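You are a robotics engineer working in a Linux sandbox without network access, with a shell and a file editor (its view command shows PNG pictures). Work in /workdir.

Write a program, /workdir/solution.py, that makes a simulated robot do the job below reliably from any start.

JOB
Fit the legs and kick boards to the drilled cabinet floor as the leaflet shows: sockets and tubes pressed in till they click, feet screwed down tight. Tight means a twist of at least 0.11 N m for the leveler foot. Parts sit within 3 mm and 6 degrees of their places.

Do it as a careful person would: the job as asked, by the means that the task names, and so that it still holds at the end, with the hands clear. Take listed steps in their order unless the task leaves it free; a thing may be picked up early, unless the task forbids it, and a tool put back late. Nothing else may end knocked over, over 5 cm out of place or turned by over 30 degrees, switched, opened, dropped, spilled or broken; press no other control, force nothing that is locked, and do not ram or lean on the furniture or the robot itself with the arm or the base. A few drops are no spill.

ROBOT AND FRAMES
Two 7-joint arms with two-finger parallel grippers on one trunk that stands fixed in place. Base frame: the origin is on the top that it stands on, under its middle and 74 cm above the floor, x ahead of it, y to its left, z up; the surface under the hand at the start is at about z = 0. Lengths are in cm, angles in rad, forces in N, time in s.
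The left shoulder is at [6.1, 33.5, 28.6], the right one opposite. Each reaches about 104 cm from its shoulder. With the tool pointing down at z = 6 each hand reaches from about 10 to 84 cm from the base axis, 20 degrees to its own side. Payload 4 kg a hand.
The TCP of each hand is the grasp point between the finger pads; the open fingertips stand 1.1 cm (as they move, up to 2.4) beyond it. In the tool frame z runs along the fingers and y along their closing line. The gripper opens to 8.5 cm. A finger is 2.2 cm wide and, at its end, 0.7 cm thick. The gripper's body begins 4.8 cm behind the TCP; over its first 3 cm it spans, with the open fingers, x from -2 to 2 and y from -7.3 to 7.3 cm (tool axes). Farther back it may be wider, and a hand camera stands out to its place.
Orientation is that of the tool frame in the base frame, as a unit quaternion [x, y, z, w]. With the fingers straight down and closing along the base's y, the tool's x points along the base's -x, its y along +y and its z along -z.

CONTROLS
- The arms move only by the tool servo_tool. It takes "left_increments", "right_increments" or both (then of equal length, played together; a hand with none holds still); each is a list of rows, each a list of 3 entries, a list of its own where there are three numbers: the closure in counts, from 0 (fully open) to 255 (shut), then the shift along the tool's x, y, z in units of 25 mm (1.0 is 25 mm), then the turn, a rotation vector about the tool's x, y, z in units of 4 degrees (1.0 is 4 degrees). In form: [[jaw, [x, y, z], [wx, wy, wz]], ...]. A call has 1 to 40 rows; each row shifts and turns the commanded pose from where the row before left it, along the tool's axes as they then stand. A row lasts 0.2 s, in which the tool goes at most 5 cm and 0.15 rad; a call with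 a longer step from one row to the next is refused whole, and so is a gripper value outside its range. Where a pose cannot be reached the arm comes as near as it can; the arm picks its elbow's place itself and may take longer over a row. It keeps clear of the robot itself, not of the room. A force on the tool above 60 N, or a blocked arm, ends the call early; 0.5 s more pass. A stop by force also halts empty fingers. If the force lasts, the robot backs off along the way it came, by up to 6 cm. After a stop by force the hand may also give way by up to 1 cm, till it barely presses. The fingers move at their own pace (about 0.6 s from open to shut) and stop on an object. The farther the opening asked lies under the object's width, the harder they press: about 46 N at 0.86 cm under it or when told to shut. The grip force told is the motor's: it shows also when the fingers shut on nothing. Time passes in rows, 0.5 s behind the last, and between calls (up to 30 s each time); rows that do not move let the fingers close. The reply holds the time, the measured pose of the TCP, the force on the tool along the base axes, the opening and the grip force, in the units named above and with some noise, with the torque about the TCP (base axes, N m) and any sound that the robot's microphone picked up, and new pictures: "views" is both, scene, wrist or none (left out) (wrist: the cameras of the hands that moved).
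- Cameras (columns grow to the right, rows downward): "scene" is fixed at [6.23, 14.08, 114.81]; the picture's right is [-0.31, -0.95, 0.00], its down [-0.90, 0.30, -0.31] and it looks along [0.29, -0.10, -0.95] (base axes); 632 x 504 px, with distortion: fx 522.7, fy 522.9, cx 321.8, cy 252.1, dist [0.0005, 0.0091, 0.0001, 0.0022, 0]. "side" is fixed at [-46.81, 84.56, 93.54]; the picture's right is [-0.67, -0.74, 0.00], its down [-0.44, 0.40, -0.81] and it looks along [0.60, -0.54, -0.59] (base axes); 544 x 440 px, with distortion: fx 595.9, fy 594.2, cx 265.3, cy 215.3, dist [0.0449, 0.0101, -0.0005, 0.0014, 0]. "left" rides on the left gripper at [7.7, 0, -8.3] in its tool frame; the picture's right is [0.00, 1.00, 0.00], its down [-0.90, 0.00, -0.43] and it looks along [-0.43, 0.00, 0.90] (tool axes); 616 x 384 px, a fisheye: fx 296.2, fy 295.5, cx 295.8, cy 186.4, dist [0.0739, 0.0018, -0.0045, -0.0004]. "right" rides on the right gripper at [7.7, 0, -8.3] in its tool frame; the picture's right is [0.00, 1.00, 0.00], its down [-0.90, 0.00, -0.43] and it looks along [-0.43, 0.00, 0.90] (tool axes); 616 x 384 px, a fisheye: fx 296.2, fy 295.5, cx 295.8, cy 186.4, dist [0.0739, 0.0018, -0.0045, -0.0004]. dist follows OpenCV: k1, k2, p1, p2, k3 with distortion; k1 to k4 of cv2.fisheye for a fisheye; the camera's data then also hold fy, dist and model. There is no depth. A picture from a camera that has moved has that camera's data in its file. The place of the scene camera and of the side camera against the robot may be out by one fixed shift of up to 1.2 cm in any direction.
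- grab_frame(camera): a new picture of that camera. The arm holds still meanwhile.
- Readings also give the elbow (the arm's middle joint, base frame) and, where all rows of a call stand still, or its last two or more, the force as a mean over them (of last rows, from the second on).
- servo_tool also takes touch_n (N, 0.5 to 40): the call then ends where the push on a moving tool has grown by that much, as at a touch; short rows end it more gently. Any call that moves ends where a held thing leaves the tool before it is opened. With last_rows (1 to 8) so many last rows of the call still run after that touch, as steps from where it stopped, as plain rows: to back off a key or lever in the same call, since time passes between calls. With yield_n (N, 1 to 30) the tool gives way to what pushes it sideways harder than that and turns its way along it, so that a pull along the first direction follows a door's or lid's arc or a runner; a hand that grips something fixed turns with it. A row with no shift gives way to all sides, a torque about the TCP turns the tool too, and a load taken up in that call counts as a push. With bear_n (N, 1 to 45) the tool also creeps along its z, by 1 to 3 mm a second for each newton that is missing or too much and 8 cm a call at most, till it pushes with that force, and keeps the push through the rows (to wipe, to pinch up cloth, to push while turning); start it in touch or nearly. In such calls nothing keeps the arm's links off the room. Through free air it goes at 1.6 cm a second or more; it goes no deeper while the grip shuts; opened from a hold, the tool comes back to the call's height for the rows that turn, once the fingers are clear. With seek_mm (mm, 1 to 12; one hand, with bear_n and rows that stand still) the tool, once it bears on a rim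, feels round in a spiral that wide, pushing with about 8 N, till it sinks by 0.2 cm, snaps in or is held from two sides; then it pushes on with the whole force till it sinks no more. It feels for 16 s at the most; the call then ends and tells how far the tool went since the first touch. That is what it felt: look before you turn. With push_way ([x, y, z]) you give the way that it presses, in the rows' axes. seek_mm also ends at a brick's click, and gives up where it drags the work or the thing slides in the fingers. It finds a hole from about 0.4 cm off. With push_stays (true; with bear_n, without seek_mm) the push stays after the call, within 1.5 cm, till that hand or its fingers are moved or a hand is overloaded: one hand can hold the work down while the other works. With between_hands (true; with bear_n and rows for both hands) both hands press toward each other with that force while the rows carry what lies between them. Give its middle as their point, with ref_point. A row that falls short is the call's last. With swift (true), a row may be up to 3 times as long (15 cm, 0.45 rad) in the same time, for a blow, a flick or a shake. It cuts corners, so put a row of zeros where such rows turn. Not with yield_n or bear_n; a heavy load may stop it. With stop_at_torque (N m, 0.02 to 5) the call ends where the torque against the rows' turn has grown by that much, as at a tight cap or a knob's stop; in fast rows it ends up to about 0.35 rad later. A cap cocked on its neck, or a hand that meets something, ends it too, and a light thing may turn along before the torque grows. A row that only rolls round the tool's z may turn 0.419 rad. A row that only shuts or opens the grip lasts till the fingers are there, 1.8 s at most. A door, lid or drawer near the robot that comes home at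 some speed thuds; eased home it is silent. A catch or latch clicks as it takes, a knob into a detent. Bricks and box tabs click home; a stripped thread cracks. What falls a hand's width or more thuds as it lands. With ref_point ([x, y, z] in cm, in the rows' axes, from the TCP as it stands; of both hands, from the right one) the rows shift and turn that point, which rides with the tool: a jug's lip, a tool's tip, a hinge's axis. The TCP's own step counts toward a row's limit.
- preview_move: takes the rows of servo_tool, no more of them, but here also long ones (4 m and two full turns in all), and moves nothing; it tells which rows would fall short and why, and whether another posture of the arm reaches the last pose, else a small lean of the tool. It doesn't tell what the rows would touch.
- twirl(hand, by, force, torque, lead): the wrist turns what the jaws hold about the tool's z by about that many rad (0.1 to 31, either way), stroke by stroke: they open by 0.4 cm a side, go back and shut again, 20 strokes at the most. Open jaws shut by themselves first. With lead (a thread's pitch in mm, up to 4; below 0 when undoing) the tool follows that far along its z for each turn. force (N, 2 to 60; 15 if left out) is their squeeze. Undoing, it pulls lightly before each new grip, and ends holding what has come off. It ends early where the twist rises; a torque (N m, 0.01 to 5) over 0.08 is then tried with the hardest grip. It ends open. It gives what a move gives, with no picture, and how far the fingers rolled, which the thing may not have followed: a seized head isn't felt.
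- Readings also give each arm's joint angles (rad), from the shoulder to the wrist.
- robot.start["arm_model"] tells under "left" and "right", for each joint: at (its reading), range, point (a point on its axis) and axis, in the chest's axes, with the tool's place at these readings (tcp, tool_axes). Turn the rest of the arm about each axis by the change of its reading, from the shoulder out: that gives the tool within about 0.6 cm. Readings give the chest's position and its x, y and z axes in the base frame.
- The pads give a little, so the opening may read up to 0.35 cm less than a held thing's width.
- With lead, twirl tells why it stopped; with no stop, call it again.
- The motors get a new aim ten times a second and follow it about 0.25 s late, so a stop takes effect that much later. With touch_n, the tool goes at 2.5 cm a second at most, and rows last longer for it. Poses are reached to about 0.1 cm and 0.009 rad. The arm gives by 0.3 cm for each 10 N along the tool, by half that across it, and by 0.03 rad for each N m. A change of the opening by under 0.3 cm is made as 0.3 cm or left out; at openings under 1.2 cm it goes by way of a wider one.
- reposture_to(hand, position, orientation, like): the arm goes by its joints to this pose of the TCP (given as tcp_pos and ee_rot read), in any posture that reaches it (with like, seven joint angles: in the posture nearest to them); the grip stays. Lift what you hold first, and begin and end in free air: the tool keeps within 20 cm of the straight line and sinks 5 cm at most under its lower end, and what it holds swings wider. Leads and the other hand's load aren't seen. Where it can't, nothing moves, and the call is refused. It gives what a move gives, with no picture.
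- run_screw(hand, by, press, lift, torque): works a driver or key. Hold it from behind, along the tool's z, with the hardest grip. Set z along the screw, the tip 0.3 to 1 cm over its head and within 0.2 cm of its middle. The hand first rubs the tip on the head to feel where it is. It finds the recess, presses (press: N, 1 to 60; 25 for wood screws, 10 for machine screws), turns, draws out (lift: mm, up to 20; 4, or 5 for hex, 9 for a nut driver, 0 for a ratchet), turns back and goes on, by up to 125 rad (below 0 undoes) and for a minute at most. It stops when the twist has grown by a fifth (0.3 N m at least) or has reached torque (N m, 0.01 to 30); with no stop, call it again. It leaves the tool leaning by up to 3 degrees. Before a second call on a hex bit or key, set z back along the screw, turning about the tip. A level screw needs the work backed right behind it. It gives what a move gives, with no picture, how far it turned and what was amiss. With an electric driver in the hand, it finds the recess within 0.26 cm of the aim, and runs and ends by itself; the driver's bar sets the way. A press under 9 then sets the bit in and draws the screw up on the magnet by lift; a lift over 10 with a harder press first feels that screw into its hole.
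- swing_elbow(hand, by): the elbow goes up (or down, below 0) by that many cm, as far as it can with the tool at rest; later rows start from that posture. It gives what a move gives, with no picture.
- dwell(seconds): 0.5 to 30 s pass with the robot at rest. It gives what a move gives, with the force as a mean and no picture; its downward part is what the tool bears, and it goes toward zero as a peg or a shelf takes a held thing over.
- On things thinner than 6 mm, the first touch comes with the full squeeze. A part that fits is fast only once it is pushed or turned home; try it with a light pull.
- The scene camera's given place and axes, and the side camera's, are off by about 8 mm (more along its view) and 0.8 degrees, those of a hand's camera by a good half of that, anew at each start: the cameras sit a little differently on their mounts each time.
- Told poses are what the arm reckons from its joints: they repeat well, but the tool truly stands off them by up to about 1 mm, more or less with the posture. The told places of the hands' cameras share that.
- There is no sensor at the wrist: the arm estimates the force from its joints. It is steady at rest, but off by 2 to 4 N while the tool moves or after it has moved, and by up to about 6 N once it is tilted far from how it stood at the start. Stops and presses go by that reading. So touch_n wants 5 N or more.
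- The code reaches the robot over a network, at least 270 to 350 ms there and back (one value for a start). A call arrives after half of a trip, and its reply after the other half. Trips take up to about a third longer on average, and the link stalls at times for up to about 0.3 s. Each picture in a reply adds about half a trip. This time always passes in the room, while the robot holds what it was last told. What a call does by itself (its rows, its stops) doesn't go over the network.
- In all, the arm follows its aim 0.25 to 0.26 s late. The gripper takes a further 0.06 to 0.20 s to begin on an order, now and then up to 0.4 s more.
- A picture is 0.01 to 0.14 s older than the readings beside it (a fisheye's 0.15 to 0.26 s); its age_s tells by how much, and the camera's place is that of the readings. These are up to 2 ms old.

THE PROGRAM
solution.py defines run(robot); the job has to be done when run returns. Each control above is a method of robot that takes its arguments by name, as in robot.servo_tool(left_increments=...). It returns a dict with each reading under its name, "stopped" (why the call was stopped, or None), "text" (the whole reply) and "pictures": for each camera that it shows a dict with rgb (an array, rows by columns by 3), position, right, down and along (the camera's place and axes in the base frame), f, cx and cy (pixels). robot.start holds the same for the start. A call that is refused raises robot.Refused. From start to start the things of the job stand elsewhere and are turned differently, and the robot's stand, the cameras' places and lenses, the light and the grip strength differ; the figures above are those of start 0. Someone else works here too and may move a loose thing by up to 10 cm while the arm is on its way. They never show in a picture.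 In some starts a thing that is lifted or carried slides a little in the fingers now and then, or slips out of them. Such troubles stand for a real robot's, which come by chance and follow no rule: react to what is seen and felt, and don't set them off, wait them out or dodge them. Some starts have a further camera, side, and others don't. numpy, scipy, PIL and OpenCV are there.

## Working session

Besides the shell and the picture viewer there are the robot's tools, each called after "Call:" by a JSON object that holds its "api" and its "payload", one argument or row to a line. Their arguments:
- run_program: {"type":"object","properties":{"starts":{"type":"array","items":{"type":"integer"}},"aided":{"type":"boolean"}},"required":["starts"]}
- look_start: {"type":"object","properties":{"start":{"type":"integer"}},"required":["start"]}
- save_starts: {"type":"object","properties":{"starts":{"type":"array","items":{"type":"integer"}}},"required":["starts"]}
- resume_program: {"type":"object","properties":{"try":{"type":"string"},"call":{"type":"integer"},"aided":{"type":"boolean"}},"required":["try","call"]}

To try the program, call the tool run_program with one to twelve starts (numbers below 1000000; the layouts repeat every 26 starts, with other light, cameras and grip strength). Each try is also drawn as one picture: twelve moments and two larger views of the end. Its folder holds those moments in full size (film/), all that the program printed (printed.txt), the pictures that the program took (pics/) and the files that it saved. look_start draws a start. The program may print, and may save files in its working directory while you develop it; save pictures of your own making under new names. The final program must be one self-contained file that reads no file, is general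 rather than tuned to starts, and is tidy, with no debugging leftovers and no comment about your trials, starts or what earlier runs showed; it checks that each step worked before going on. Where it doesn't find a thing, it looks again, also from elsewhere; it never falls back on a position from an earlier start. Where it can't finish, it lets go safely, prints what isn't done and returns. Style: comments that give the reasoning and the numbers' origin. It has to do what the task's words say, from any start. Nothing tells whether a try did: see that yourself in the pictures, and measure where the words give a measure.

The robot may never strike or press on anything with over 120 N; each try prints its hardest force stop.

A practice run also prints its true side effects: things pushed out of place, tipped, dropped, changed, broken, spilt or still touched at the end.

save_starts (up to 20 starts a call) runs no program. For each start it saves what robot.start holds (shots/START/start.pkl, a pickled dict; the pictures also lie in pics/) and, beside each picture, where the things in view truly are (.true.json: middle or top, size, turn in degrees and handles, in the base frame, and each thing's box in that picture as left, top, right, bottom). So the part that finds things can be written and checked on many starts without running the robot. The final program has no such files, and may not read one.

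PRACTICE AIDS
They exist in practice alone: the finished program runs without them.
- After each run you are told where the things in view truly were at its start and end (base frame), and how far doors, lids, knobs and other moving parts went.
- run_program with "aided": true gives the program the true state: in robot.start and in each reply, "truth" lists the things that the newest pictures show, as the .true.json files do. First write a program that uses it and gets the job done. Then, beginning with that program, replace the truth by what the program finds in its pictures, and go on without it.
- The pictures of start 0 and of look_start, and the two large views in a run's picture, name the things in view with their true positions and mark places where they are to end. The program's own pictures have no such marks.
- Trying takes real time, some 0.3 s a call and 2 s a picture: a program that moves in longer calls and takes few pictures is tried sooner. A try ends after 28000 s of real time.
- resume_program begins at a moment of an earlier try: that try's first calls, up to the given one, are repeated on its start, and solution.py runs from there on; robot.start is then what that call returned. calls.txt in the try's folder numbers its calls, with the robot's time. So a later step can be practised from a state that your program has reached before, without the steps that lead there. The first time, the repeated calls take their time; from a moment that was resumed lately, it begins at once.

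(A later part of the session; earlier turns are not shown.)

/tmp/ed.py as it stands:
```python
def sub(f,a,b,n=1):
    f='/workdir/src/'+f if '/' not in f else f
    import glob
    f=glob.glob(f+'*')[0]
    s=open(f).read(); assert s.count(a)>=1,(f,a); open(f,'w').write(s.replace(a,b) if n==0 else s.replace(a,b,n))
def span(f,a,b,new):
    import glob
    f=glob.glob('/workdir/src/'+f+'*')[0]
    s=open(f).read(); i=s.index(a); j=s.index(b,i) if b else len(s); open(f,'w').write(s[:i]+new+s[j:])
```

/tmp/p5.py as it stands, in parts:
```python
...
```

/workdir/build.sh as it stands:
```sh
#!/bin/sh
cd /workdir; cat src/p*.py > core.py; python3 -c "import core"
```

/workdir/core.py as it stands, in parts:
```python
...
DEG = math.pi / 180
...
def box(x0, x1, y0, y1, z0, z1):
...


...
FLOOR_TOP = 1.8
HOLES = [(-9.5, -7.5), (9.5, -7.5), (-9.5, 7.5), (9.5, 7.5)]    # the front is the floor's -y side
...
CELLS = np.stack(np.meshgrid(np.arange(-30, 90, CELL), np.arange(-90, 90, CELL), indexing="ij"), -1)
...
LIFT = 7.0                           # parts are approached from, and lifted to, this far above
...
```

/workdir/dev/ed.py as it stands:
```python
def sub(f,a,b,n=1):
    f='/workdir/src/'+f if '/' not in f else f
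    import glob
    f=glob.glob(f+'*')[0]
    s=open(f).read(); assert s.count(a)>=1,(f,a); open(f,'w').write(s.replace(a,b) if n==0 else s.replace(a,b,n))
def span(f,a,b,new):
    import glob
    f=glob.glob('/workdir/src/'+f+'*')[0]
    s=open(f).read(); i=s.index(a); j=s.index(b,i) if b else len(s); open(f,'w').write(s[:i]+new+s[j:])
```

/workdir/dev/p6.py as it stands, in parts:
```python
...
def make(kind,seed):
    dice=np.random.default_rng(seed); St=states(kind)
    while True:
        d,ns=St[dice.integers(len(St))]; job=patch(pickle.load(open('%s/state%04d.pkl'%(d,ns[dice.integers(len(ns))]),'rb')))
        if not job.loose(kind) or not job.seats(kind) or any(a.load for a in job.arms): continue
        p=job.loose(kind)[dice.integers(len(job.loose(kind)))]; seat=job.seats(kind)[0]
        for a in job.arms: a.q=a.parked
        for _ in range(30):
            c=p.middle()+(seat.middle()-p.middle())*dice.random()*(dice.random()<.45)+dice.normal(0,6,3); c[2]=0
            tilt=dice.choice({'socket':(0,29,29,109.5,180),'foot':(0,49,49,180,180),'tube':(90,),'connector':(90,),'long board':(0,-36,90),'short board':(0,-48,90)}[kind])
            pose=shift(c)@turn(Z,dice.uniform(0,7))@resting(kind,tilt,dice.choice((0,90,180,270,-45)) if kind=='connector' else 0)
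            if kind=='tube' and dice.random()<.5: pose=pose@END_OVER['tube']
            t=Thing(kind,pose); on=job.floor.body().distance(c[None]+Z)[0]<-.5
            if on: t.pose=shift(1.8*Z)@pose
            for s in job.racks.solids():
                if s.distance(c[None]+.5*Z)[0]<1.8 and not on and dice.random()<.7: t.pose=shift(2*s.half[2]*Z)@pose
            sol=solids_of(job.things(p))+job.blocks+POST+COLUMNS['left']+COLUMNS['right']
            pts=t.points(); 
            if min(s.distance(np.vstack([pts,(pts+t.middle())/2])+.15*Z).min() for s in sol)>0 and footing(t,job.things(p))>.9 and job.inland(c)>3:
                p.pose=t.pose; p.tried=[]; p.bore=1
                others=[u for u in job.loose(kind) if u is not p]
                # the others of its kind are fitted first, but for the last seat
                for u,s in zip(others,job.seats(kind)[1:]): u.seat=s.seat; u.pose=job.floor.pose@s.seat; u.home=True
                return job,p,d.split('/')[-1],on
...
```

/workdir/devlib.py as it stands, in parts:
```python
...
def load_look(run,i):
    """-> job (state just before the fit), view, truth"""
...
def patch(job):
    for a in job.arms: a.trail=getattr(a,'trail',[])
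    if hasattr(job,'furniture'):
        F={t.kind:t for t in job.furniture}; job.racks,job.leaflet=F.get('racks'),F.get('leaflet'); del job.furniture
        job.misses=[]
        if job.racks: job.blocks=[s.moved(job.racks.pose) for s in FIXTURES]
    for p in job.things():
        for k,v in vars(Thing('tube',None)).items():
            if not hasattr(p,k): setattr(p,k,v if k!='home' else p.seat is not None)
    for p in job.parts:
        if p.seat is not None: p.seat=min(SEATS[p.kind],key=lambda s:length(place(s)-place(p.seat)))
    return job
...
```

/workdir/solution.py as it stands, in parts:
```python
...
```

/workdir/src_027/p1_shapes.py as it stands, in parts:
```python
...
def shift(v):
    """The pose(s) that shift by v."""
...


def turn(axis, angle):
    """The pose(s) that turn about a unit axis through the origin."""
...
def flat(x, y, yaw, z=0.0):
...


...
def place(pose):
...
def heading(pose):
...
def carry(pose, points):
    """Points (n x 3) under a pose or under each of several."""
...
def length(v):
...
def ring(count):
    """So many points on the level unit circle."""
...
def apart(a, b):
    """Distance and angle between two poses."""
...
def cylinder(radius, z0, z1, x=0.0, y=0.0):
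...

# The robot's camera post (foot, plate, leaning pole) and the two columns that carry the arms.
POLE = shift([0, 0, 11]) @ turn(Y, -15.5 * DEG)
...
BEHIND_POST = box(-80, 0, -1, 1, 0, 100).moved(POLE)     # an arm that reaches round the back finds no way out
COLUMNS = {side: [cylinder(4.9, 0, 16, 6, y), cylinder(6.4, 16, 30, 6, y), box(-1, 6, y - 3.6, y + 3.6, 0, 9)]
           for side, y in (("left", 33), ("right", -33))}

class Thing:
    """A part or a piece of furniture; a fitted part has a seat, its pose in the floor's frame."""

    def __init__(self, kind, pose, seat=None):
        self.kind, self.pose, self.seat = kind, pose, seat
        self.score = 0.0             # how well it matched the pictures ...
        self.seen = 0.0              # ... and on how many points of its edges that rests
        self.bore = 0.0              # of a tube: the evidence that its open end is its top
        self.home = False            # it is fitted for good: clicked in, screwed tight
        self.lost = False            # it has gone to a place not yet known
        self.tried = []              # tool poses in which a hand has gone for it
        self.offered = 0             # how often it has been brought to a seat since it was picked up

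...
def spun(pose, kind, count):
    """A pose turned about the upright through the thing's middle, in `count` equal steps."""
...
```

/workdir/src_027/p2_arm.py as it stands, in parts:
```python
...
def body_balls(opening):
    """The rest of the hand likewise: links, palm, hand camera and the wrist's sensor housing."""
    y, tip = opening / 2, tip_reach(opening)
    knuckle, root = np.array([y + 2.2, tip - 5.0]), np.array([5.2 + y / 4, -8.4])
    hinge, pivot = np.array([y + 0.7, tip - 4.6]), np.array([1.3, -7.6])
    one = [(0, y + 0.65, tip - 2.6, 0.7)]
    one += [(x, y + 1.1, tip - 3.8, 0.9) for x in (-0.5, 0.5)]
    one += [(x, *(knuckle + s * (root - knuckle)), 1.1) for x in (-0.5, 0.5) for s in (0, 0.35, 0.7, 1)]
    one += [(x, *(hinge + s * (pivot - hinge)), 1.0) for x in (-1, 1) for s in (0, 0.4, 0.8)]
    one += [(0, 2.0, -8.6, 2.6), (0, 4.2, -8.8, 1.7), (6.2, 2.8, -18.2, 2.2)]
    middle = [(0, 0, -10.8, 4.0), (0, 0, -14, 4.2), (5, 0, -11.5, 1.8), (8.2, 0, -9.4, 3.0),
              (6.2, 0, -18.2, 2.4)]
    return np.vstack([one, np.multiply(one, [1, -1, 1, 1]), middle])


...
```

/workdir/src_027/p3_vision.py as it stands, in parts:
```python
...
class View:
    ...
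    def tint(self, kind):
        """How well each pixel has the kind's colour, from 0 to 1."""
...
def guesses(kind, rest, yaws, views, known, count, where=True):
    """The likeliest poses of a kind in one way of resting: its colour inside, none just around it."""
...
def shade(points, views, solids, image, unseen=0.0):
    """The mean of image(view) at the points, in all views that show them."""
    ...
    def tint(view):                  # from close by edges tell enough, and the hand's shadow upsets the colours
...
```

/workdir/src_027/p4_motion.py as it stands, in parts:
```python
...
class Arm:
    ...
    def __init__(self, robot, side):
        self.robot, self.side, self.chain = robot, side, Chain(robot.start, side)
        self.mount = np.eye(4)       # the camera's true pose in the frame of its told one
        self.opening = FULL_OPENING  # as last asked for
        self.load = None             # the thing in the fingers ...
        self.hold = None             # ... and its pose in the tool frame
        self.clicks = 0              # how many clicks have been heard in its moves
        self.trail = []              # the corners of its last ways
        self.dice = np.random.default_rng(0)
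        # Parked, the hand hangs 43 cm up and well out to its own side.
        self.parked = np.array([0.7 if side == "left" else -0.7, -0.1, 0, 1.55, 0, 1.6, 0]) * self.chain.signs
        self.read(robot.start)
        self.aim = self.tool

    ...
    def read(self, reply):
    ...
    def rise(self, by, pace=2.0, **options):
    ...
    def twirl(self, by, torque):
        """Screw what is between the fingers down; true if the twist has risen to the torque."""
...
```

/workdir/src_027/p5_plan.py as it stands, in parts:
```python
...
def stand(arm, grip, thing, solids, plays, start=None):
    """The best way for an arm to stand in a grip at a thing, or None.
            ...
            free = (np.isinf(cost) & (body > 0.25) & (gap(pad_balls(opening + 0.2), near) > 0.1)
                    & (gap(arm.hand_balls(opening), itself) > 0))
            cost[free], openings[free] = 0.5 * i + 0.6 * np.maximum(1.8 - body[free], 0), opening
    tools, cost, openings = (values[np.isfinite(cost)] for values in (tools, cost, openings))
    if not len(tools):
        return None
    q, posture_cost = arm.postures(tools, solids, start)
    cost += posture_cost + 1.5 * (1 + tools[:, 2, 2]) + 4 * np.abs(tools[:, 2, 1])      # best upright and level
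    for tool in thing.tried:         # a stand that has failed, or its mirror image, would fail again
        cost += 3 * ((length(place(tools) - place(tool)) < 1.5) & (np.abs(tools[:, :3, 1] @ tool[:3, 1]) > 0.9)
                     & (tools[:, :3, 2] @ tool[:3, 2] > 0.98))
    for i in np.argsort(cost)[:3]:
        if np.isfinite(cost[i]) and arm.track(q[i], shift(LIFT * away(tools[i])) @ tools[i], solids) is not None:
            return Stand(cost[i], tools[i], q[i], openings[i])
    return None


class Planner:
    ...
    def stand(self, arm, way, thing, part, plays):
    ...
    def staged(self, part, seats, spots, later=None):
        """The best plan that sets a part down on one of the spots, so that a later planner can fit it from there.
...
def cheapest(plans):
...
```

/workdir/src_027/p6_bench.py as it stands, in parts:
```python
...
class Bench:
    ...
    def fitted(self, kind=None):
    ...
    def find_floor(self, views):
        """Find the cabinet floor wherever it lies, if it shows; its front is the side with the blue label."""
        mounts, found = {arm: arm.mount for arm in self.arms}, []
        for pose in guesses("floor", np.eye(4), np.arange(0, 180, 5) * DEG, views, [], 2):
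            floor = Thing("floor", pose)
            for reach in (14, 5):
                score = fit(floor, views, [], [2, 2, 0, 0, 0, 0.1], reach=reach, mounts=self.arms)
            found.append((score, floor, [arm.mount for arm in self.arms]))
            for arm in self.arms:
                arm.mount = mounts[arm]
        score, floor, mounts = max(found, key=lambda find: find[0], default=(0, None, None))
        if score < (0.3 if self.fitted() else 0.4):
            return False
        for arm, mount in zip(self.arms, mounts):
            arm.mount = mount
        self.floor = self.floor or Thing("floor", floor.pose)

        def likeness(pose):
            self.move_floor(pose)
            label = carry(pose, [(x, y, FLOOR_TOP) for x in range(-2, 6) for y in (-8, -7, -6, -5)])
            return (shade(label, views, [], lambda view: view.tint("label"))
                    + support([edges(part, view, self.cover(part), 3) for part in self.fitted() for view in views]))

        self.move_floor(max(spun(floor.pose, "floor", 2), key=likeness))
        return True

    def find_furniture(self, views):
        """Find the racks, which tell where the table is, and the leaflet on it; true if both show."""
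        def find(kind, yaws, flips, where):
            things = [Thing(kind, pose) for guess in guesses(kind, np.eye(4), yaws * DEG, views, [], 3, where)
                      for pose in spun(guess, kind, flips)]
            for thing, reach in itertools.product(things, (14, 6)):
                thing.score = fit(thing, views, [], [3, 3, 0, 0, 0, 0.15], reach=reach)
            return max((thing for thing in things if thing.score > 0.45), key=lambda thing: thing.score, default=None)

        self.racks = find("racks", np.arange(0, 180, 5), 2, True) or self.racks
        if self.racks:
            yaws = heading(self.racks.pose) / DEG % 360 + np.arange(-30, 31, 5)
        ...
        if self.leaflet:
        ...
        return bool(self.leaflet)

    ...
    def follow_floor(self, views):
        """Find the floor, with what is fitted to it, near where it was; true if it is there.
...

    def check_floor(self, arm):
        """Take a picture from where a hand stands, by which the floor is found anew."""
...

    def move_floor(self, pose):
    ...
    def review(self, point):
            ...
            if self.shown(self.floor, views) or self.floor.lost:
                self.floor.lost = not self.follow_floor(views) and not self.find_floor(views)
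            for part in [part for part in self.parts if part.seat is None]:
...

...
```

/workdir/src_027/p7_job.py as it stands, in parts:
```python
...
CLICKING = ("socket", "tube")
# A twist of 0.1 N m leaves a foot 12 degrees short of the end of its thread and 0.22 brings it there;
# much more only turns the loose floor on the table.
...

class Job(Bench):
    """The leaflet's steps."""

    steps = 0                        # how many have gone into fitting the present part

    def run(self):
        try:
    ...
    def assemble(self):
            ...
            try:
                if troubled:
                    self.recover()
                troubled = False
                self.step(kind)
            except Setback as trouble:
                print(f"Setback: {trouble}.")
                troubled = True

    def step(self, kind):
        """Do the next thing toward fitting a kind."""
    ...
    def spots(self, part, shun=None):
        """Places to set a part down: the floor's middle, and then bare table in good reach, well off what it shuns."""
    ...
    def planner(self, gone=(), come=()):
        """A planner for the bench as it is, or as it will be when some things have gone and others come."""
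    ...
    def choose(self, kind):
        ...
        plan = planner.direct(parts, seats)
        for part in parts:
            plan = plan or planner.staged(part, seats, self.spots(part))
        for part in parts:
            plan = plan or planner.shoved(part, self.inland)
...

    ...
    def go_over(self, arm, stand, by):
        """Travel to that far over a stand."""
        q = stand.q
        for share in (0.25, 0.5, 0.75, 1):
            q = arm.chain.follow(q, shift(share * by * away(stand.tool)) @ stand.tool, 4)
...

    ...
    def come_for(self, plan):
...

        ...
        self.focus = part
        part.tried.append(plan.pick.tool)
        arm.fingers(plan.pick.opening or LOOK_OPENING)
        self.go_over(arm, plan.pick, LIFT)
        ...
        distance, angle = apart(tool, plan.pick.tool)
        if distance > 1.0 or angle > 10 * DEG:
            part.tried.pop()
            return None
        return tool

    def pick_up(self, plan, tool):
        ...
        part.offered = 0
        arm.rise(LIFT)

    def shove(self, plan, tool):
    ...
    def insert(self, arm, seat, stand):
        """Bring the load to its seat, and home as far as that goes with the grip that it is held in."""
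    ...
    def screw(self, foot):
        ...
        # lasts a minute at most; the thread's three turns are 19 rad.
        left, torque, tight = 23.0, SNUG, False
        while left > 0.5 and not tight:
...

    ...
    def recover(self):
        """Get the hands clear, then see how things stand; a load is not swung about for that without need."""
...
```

```bash
cd /workdir && python3 - <<'EOF'
exec(open('/workdir/dev/ed.py').read())
sub('p2','''"""The rest of the hand likewise: links, palm, hand camera and the wrist's sensor housing."""''',
 '''"""The rest of the hand likewise: links, palm, hand camera, the box opposite it, and the wrist's sensor."""''')
sub('p2','''    one += [(0, 2.0, -8.6, 2.6),''','''    one += [(-4.5, 0.8, z, 1.1) for z in (-9, -10.2, -11.4)]
    one += [(0, 2.0, -8.6, 2.6),''')
# columns
span('p1','COLUMNS = {side:','\n\n\nclass Thing','''# The columns are taken 0.7 cm thicker than they are, since the robot keeps its hands about 1 cm from itself.
COLUMNS = {side: [cylinder(5.6, 0, 15, 6, y), cylinder(7.1, 15, 30, 6, y), box(-1, 6, y - 3.6, y + 3.6, 0, 9)]
           for side, y in (("left", 33), ("right", -33))}''')
sub('p1',"# The robot's camera post (foot, plate, leaning pole) and the two columns that carry the arms.","# The robot's camera post: foot, plate and leaning pole.")
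sub('p1',"# The columns are taken 0.7 cm thicker than they are, since the robot keeps its hands about 1 cm from itself.","# The columns that carry the arms, 0.7 cm thicker than they are: the robot keeps its hands 1 cm from itself.")
sub('p1',"        self.tried = []              # tool poses in which a hand has gone for it\n","")
sub('p4',"        self.trail = []              # the corners of its last ways\n","        self.trail = []              # the corners of its last ways\n        self.failures = []           # the tool poses in which a step has failed\n")
span('p5',"    for tool in thing.tried:","    for i in np.argsort(cost)[:3]",'''    # A stand that has failed, or its mirror image, may well fail again; three times are enough.
    failed = sum((length(place(tools) - place(tool)) < 1.5) & (np.abs(tools[:, :3, 1] @ tool[:3, 1]) > 0.9)
                 & (tools[:, :3, 2] @ tool[:3, 2] > 0.98) for tool in arm.failures)
    cost += np.where(failed < 3, 3 * failed, np.inf)
''')
sub('p7',"        part.tried.append(plan.pick.tool)\n","")
sub('p7','''        if distance > 1.0 or angle > 10 * DEG:
            part.tried.pop()
            return None
        return tool
''','''        return tool if distance < 1.0 and angle < 10 * DEG else None
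''')
sub('p7','''    steps = 0                        # how many have gone into fitting the present part
''','''    steps = 0                        # how many have gone into fitting the present part
    attempt = None                   # the arm and the tool pose that the present step last made for
''')
sub('p7','''            try:
                if troubled:
                    self.recover()
                troubled = False
                self.step(kind)
            except Setback as trouble:
                print(f"Setback: {trouble}.")
                troubled = True
''','''            try:
                self.attempt = None
                if troubled:
                    self.recover()
                troubled = False
                self.step(kind)
            except Setback as trouble:
                print(f"Setback: {trouble}.")
                troubled = True
                if self.attempt and not self.focus.lost:     # a slip or a part that is gone is no stand's fault
                    arm, tool = self.attempt
                    arm.failures.append(tool)
''')
sub('p7','''        q = stand.q
        for share''','''        self.attempt, q = (arm, stand.tool), stand.q
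        for share''')
sub('p7','''        for part in parts:
            plan = plan or planner.staged(part, seats, self.spots(part))
''','''        for part in parts:           # after a few steps in vain, the direct way has to be the cheaper one too
            if not plan or self.steps > 3:
                plan = cheapest([plan, planner.staged(part, seats, self.spots(part))])
''')
span('p7','# A twist of 0.1 N m leaves','\n\n\nclass Job','''# A twist of 0.1 N m leaves a foot 12 degrees short of the end of its thread and 0.18 brings it there,
# well over the 0.11 that count as tight; more only turns the loose floor on the table.
SNUG, TIGHT = 0.1, 0.18''')
span('p7','        left, torque, tight = 23.0','        arm.rise(LIFT)\n        foot.pose','''        left, snug = 23.0, False
        while left > 0.5 and not snug:
            snug = arm.twirl(left, SNUG)
            left -= max(abs(arm.rolled), 0.5)
        tight = snug and arm.twirl(0.6, TIGHT)
''')
# floor
sub('p6','''        if score < (0.3 if self.fitted() else 0.4):
''','''        if score < 0.4:
''')
span('p6','        self.floor = self.floor or Thing("floor", floor.pose)','    def find_furniture','''        label = [(x, y, FLOOR_TOP) for x in range(-2, 6) for y in (-8, -7, -6, -5)]
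        self.floor = Thing("floor", max(spun(floor.pose, "floor", 2), key=lambda pose: shade(
            carry(pose, label), views, [], lambda view: view.tint("label"))))
        return True

''')
sub('p6','''    def check_floor(self, arm):''','''    def refind_floor(self, views):
        """Find the floor after it has been pushed by up to 15 cm, or swung round a leg in screwing; true if so."""
        known, found = self.floor.pose, []
        starts = [known @ flat(x, y, -angle * DEG) @ shift([-x, -y, 0]) for x, y in HOLES for angle in (10, 20)]
        starts += guesses("floor", np.eye(4), heading(known) + np.arange(-60, 61, 5) * DEG, views, [], 4,
                          length(CELLS - place(known)[:2]) < 15)
        for pose in starts:
            self.move_floor(pose)
            if self.follow_floor(views) and self.floor.score > 0.55:
                found.append((self.floor.score, self.floor.pose))
        self.move_floor(max(found, key=lambda find: find[0], default=(0, known))[1])
        return bool(found)

    def check_floor(self, arm):''')
sub('p6',"not self.follow_floor(views) and not self.find_floor(views)","not self.follow_floor(views) and not self.refind_floor(views)")
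sub('/workdir/devlib.py',"for a in job.arms: a.trail=getattr(a,'trail',[])","for a in job.arms: a.trail=getattr(a,'trail',[]); a.failures=getattr(a,'failures',[])")
EOF
./build.sh; sed -n '/def find_floor/,/def find_furniture/p' src/p6*; cat > /tmp/g5.py <<'EOF'
import sys,os,time; sys.path.insert(0,'/workdir'); os.chdir('/tmp')
from devlib import *
job,_,tr=load_look('031_start521',7); V=[load_look('031_start521',i)[1] for i in (7,8,9)]
f=[t for t in tr if 'floor' in t['name']][0]; print(f['centre'],f['yaw']); k=job.floor.pose.copy()
t=time.time(); print(job.follow_floor(V),job.refind_floor(V),job.floor.score,place(job.floor.pose),heading(job.floor.pose)/DEG,time.time()-t)
good=job.floor.pose.copy(); rng=np.random.default_rng(0)
for i in range(12):
    d=rng.uniform(3,11)*ring(36)[rng.integers(36)]; a=rng.uniform(-40,40)
    job.move_floor(shift(d)@good@turn(Z,a*DEG)); t=time.time()
    r1=job.follow_floor(V); r=r1 or job.refind_floor(V); print(d.round(0),round(a),r1,r,'%.2f'%job.floor.score,np.round(apart(job.floor.pose,good),2),'%.0fs'%(time.time()-t))
EOF
python3 /tmp/g5.py
```

```text
    def find_floor(self, views):
        """Find the cabinet floor wherever it lies, if it shows; its front is the side with the blue label."""
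        mounts, found = {arm: arm.mount for arm in self.arms}, []
        for pose in guesses("floor", np.eye(4), np.arange(0, 180, 5) * DEG, views, [], 2):
            floor = Thing("floor", pose)
            for reach in (14, 5):
                score = fit(floor, views, [], [2, 2, 0, 0, 0, 0.1], reach=reach, mounts=self.arms)
            found.append((score, floor, [arm.mount for arm in self.arms]))
            for arm in self.arms:
                arm.mount = mounts[arm]
        score, floor, mounts = max(found, key=lambda find: find[0], default=(0, None, None))
        if score < 0.4:
            return False
        for arm, mount in zip(self.arms, mounts):
            arm.mount = mount
        label = [(x, y, FLOOR_TOP) for x in range(-2, 6) for y in (-8, -7, -6, -5)]
        self.floor = Thing("floor", max(spun(floor.pose, "floor", 2), key=lambda pose: shade(
            carry(pose, label), views, [], lambda view: view.tint("label"))))
        return True

    def find_furniture(self, views):
[33.5, 5.5, 0.9] -110.0
False True 0.45 [33.46  5.43 -0.09] -109.63131457392713 32.547993421554565
[-8.  0.  0.] -37 False True 0.45 [0. 0.] 34s
[0. 3. 0.] 25 False True 0.45 [0.01 0.  ] 30s
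[-10.   0.   0.] 18 False True 0.45 [0. 0.] 29s
[-6. -4.  0.] 35 False True 0.45 [0. 0.] 30s
[-5. -8.  0.] 29 False True 0.45 [0. 0.] 30s
[3. 0. 0.] 18 False True 0.45 [0. 0.] 30s
[4. 2. 0.] 3 False True 0.45 [0. 0.] 29s
[ 3. -4.  0.] -6 False True 0.45 [0. 0.] 30s
[3. 0. 0.] 14 False True 0.45 [0. 0.] 31s
[6. 5. 0.] 9 False True 0.45 [0.01 0.  ] 28s
[-6.  2.  0.] 38 False True 0.45 [0.01 0.  ] 25s
[ 8. -1.  0.] 12 False False 0.45 [8.48 0.21] 24s
```

```bash
cd /workdir; sed -i 's/p.tried=\[\]; //' dev/p6.py; timeout 570 python3 dev/p5.py > /tmp/p5.out 2>&1; cut -c1-220 /tmp/p5.out
```

```text
0  STAGE:tube[  5. -21.]->[48. -9.]/0 worst 1s
0f STAGE:tube[  5. -21.]->[26.  2.]/90 worst 2s
1  STAGE:tube[  2. -12.]->[ 9. 15.]/0 worst 2s
1f STAGE:tube[12.  4.]->[36.  7.]/90 STAGE:tube[ 30. -45.]->[36.  7.]/90 STAGE:tube[ 17. -40.]->[36.  7.]/90 worst 2s
2  worst 1s
2f STAGE:tube[ 27. -14.]->[ 48. -12.]/0 STAGE:tube[ 22. -41.]->[ 48. -48.]/0 worst 2s
3  STAGE:tube[ 23. -46.]->[37. -1.]/90 STAGE:tube[ 17. -33.]->[37. -1.]/90 SHOVE:tube[ 43. -39.]->[ 56. -39.]/90 worst 15s
3f SHOVE:tube[ 43. -39.]->[ 56. -39.]/90 STAGE:tube[ 56. -39.]->[ 51. -48.]/0 worst 14s
4  STAGE:tube[ 10. -12.]->[36. 20.]/90 SHOVE:tube[ 30. -14.]->[ 18. -14.]/90 worst 24s
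4f STAGE:tube[ 10. -12.]->[27.  0.]/0 STAGE:tube[ 37. -34.]->[15.  0.]/0 SHOVE:tube[ 30. -14.]->[ 21. -14.]/90 worst 22s
5  STAGE:tube[18. 22.]->[12. -9.]/0 STAGE:tube[ 28. -32.]->[ 63. -15.]/0 worst 2s
5f worst 1s
6  STAGE:tube[15.  9.]->[38. 17.]/0 STAGE:tube[  5. -23.]->[38. 17.]/90 worst 2s
6f worst 1s
7  STAGE:tube[ 17. -28.]->[29. -7.]/0 STAGE:tube[ 19. -36.]->[29. -7.]/0 worst 2s
7f STAGE:tube[ 19. -36.]->[ 66. -39.]/0 worst 1s
8  STAGE:tube[ 26. -31.]->[ 60. -51.]/0 worst 2s
8f STAGE:tube[ 26. -31.]->[29. -4.]/90 STAGE:tube[ 42. -20.]->[29. -4.]/90 worst 4s
9  STAGE:tube[ 36. -30.]->[ 9. -9.]/0 STAGE:connector[ 9. 16.]->[32. 21.]/0 worst 4s
9f STAGE:connector[ 9. 16.]->[32. 21.]/0 worst 4s
10  STAGE:tube[ 56. -28.]->[38.  5.]/0 worst 1s
10f STAGE:tube[ 56. -28.]->[38.  5.]/0 STAGE:tube[  4. -17.]->[38.  5.]/90 worst 2s
11  STAGE:tube[ 46. -38.]->[29. -9.]/0 STAGE:tube[  2. -17.]->[51. 24.]/0 STAGE:tube[ 16. -59.]->[29. -9.]/90 STAGE:tube[  3. -44.]->[29. -9.]/90 worst 2s
11f STAGE:tube[ 46. -38.]->[ 54. -39.]/0 STAGE:tube[  2. -17.]->[29. -9.]/90 worst 2s
12  STAGE:foot[11. -1.]->[54. 36.]/0 worst 1s
12f STAGE:foot[11. -1.]->[  9. -12.]/0 worst 1s
13  STAGE:tube[ 18. -38.]->[38. -8.]/0 worst 1s
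13f STAGE:tube[ 11. -20.]->[38. -8.]/90 STAGE:tube[ 19. -23.]->[38. -8.]/90 worst 2s
14  STAGE:tube[ 51. -26.]->[12. -9.]/0 worst 1s
14f STAGE:tube[ 51. -26.]->[36. 12.]/0 STAGE:tube[  9. -45.]->[ 35. -17.]/0 worst 2s
15  STAGE:tube[ 16. -35.]->[35. -3.]/0 STAGE:tube[ 10. -49.]->[35. -3.]/90 STAGE:tube[ 25. -56.]->[35. -3.]/90 worst 2s
15f worst 0s
16  STAGE:tube[16. 18.]->[38. 13.]/0 STAGE:tube[11.  3.]->[38. 13.]/90 worst 3s
16f STAGE:tube[ 54. -29.]->[ 66. -24.]/0 worst 1s
17  STAGE:tube[ 47. -29.]->[38. 12.]/90 STAGE:tube[13. 12.]->[12. -9.]/0 worst 2s
17f STAGE:tube[ 47. -29.]->[38. 12.]/90 worst 1s
18  STAGE:tube[ 47. -25.]->[54. 51.]/0 STAGE:foot[ 11. -15.]->[54. 51.]/0 SHOVE:tube[ 29. -16.]->[ 14. -17.]/89 STAGE:tube[ 14. -17.]->[ 60. -15.]/0 worst 33s
18f STAGE:tube[ 26. -28.]->[31. 14.]/0 SHOVE:tube[ 29. -16.]->[ 18. -16.]/91 STAGE:tube[ 18. -16.]->[31. 14.]/90 worst 8s
19  STAGE:tube[ 4. -8.]->[33.  9.]/0 STAGE:tube[ 34. -45.]->[12. -9.]/0 worst 2s
19f STAGE:tube[11.  3.]->[33.  9.]/90 STAGE:tube[ 4. -8.]->[ 36. -12.]/0 worst 2s
20  STAGE:tube[ 19. -43.]->[35. -5.]/0 worst 1s
20f STAGE:tube[ 40. -51.]->[ 66. -42.]/0 worst 1s
21  STAGE:tube[ 11. -51.]->[37. -3.]/0 SHOVE:tube[ 42. -33.]->[ 54. -33.]/89 STAGE:tube[ 54. -33.]->[ 66. -39.]/0 worst 21s
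21f STAGE:tube[ 32. -24.]->[37. -3.]/0 SHOVE:tube[ 42. -33.]->[ 57. -33.]/91 worst 21s
22  STAGE:tube[ 9. 14.]->[37. 17.]/90 worst 3s
22f STAGE:tube[ 9. 14.]->[37. 17.]/0 worst 2s
23  SHOVE:tube[ 39. -13.]->[ 57. -13.]/90 worst 11s
23f STAGE:tube[13.  6.]->[35. 19.]/90 STAGE:tube[ 49. -38.]->[ 66. -24.]/0 STAGE:tube[ 34. -36.]->[35. 19.]/90 SHOVE:tube[ 39. -13.]->[ 57. -13.]/90 worst 11s
24  STAGE:tube[ 29. -36.]->[42. -6.]/0 STAGE:tube[ 17. -40.]->[42. 15.]/0 worst 2s
24f worst 1s
```

```bash
cd /workdir; tail -8 dev/p5.py | cut -c1-200; (timeout 400 python3 dev/p5.py 25 2>&1 | cut -c1-200) & timeout 500 python3 dev/smoke.py 2>&1 | tail -8 | cut -c1-200; wait; awk 'length>120' core.py | wc -l; python3 -m pyflakes core.py 2>&1 | head
```

```text
    return out+' worst %.0fs'%worst
def one(a):
    n,flip=a
    return f'{n}{"f" if flip else " "}'+play(world(n),flip)
if __name__=='__main__':
    ns=[int(x) for x in sys.argv[1:]] or [n for n in range(26) if os.path.exists(f'/workdir/v/job{n}.pkl')]
    with mp.Pool(2) as P:
        for r in P.imap(one,[(n,f) for n in ns for f in (False,True)]): print(r,flush=True)
multiprocessing.pool.RemoteTraceback: 
"""
Traceback (most recent call last):
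  File "/workdir/dev/p5.py", line 61, in one
    return f'{n}{"f" if flip else " "}'+play(world(n),flip)
                                             ~~~~~^^^
  File "/workdir/dev/p5.py", line 7, in world
    job=patch(pickle.load(open(f'/workdir/v/job{n}.pkl','rb')))
                          ~~~~^^^^^^^^^^^^^^^^^^^^^^^^^^^^^^^
FileNotFoundError: [Errno 2] No such file or directory: '/workdir/v/job25.pkl'
"""

The above exception was the direct cause of the following exception:

Traceback (most recent call last):
  File "/workdir/dev/p5.py", line 65, in <module>
    for r in P.imap(one,[(n,f) for n in ns for f in (False,True)]): print(r,flush=True)
             ~~~~~~^^^^^^^^^^^^^^^^^^^^^^^^^^^^^^^^^^^^^^^^^^^^^^^
FileNotFoundError: [Errno 2] No such file or directory: '/workdir/v/job25.pkl'
undefined set()
unknown attrs set()
unused [] long lines 0
15
[('short board', np.float64(0.53)), ('long board', np.float64(0.63)), ('socket', np.float64(0.72)), ('tube', np.float64(0.72)), ('connector', np.float64(0.65)), ('foot', np.float64(0.79))] 15
0
python3.13: No module named pyflakes
```

```bash
cd /workdir && cp core.py solution.py && cp core.py v/solution_v2.py; grep -n "import" solution.py
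```

```text
11:import collections
12:import contextlib
13:import functools
14:import itertools
15:import math
17:import cv2
18:import numpy as np
19:from scipy.ndimage import map_coordinates
20:from scipy.sparse.csgraph import dijkstra
21:from scipy.spatial.transform import Rotation
```

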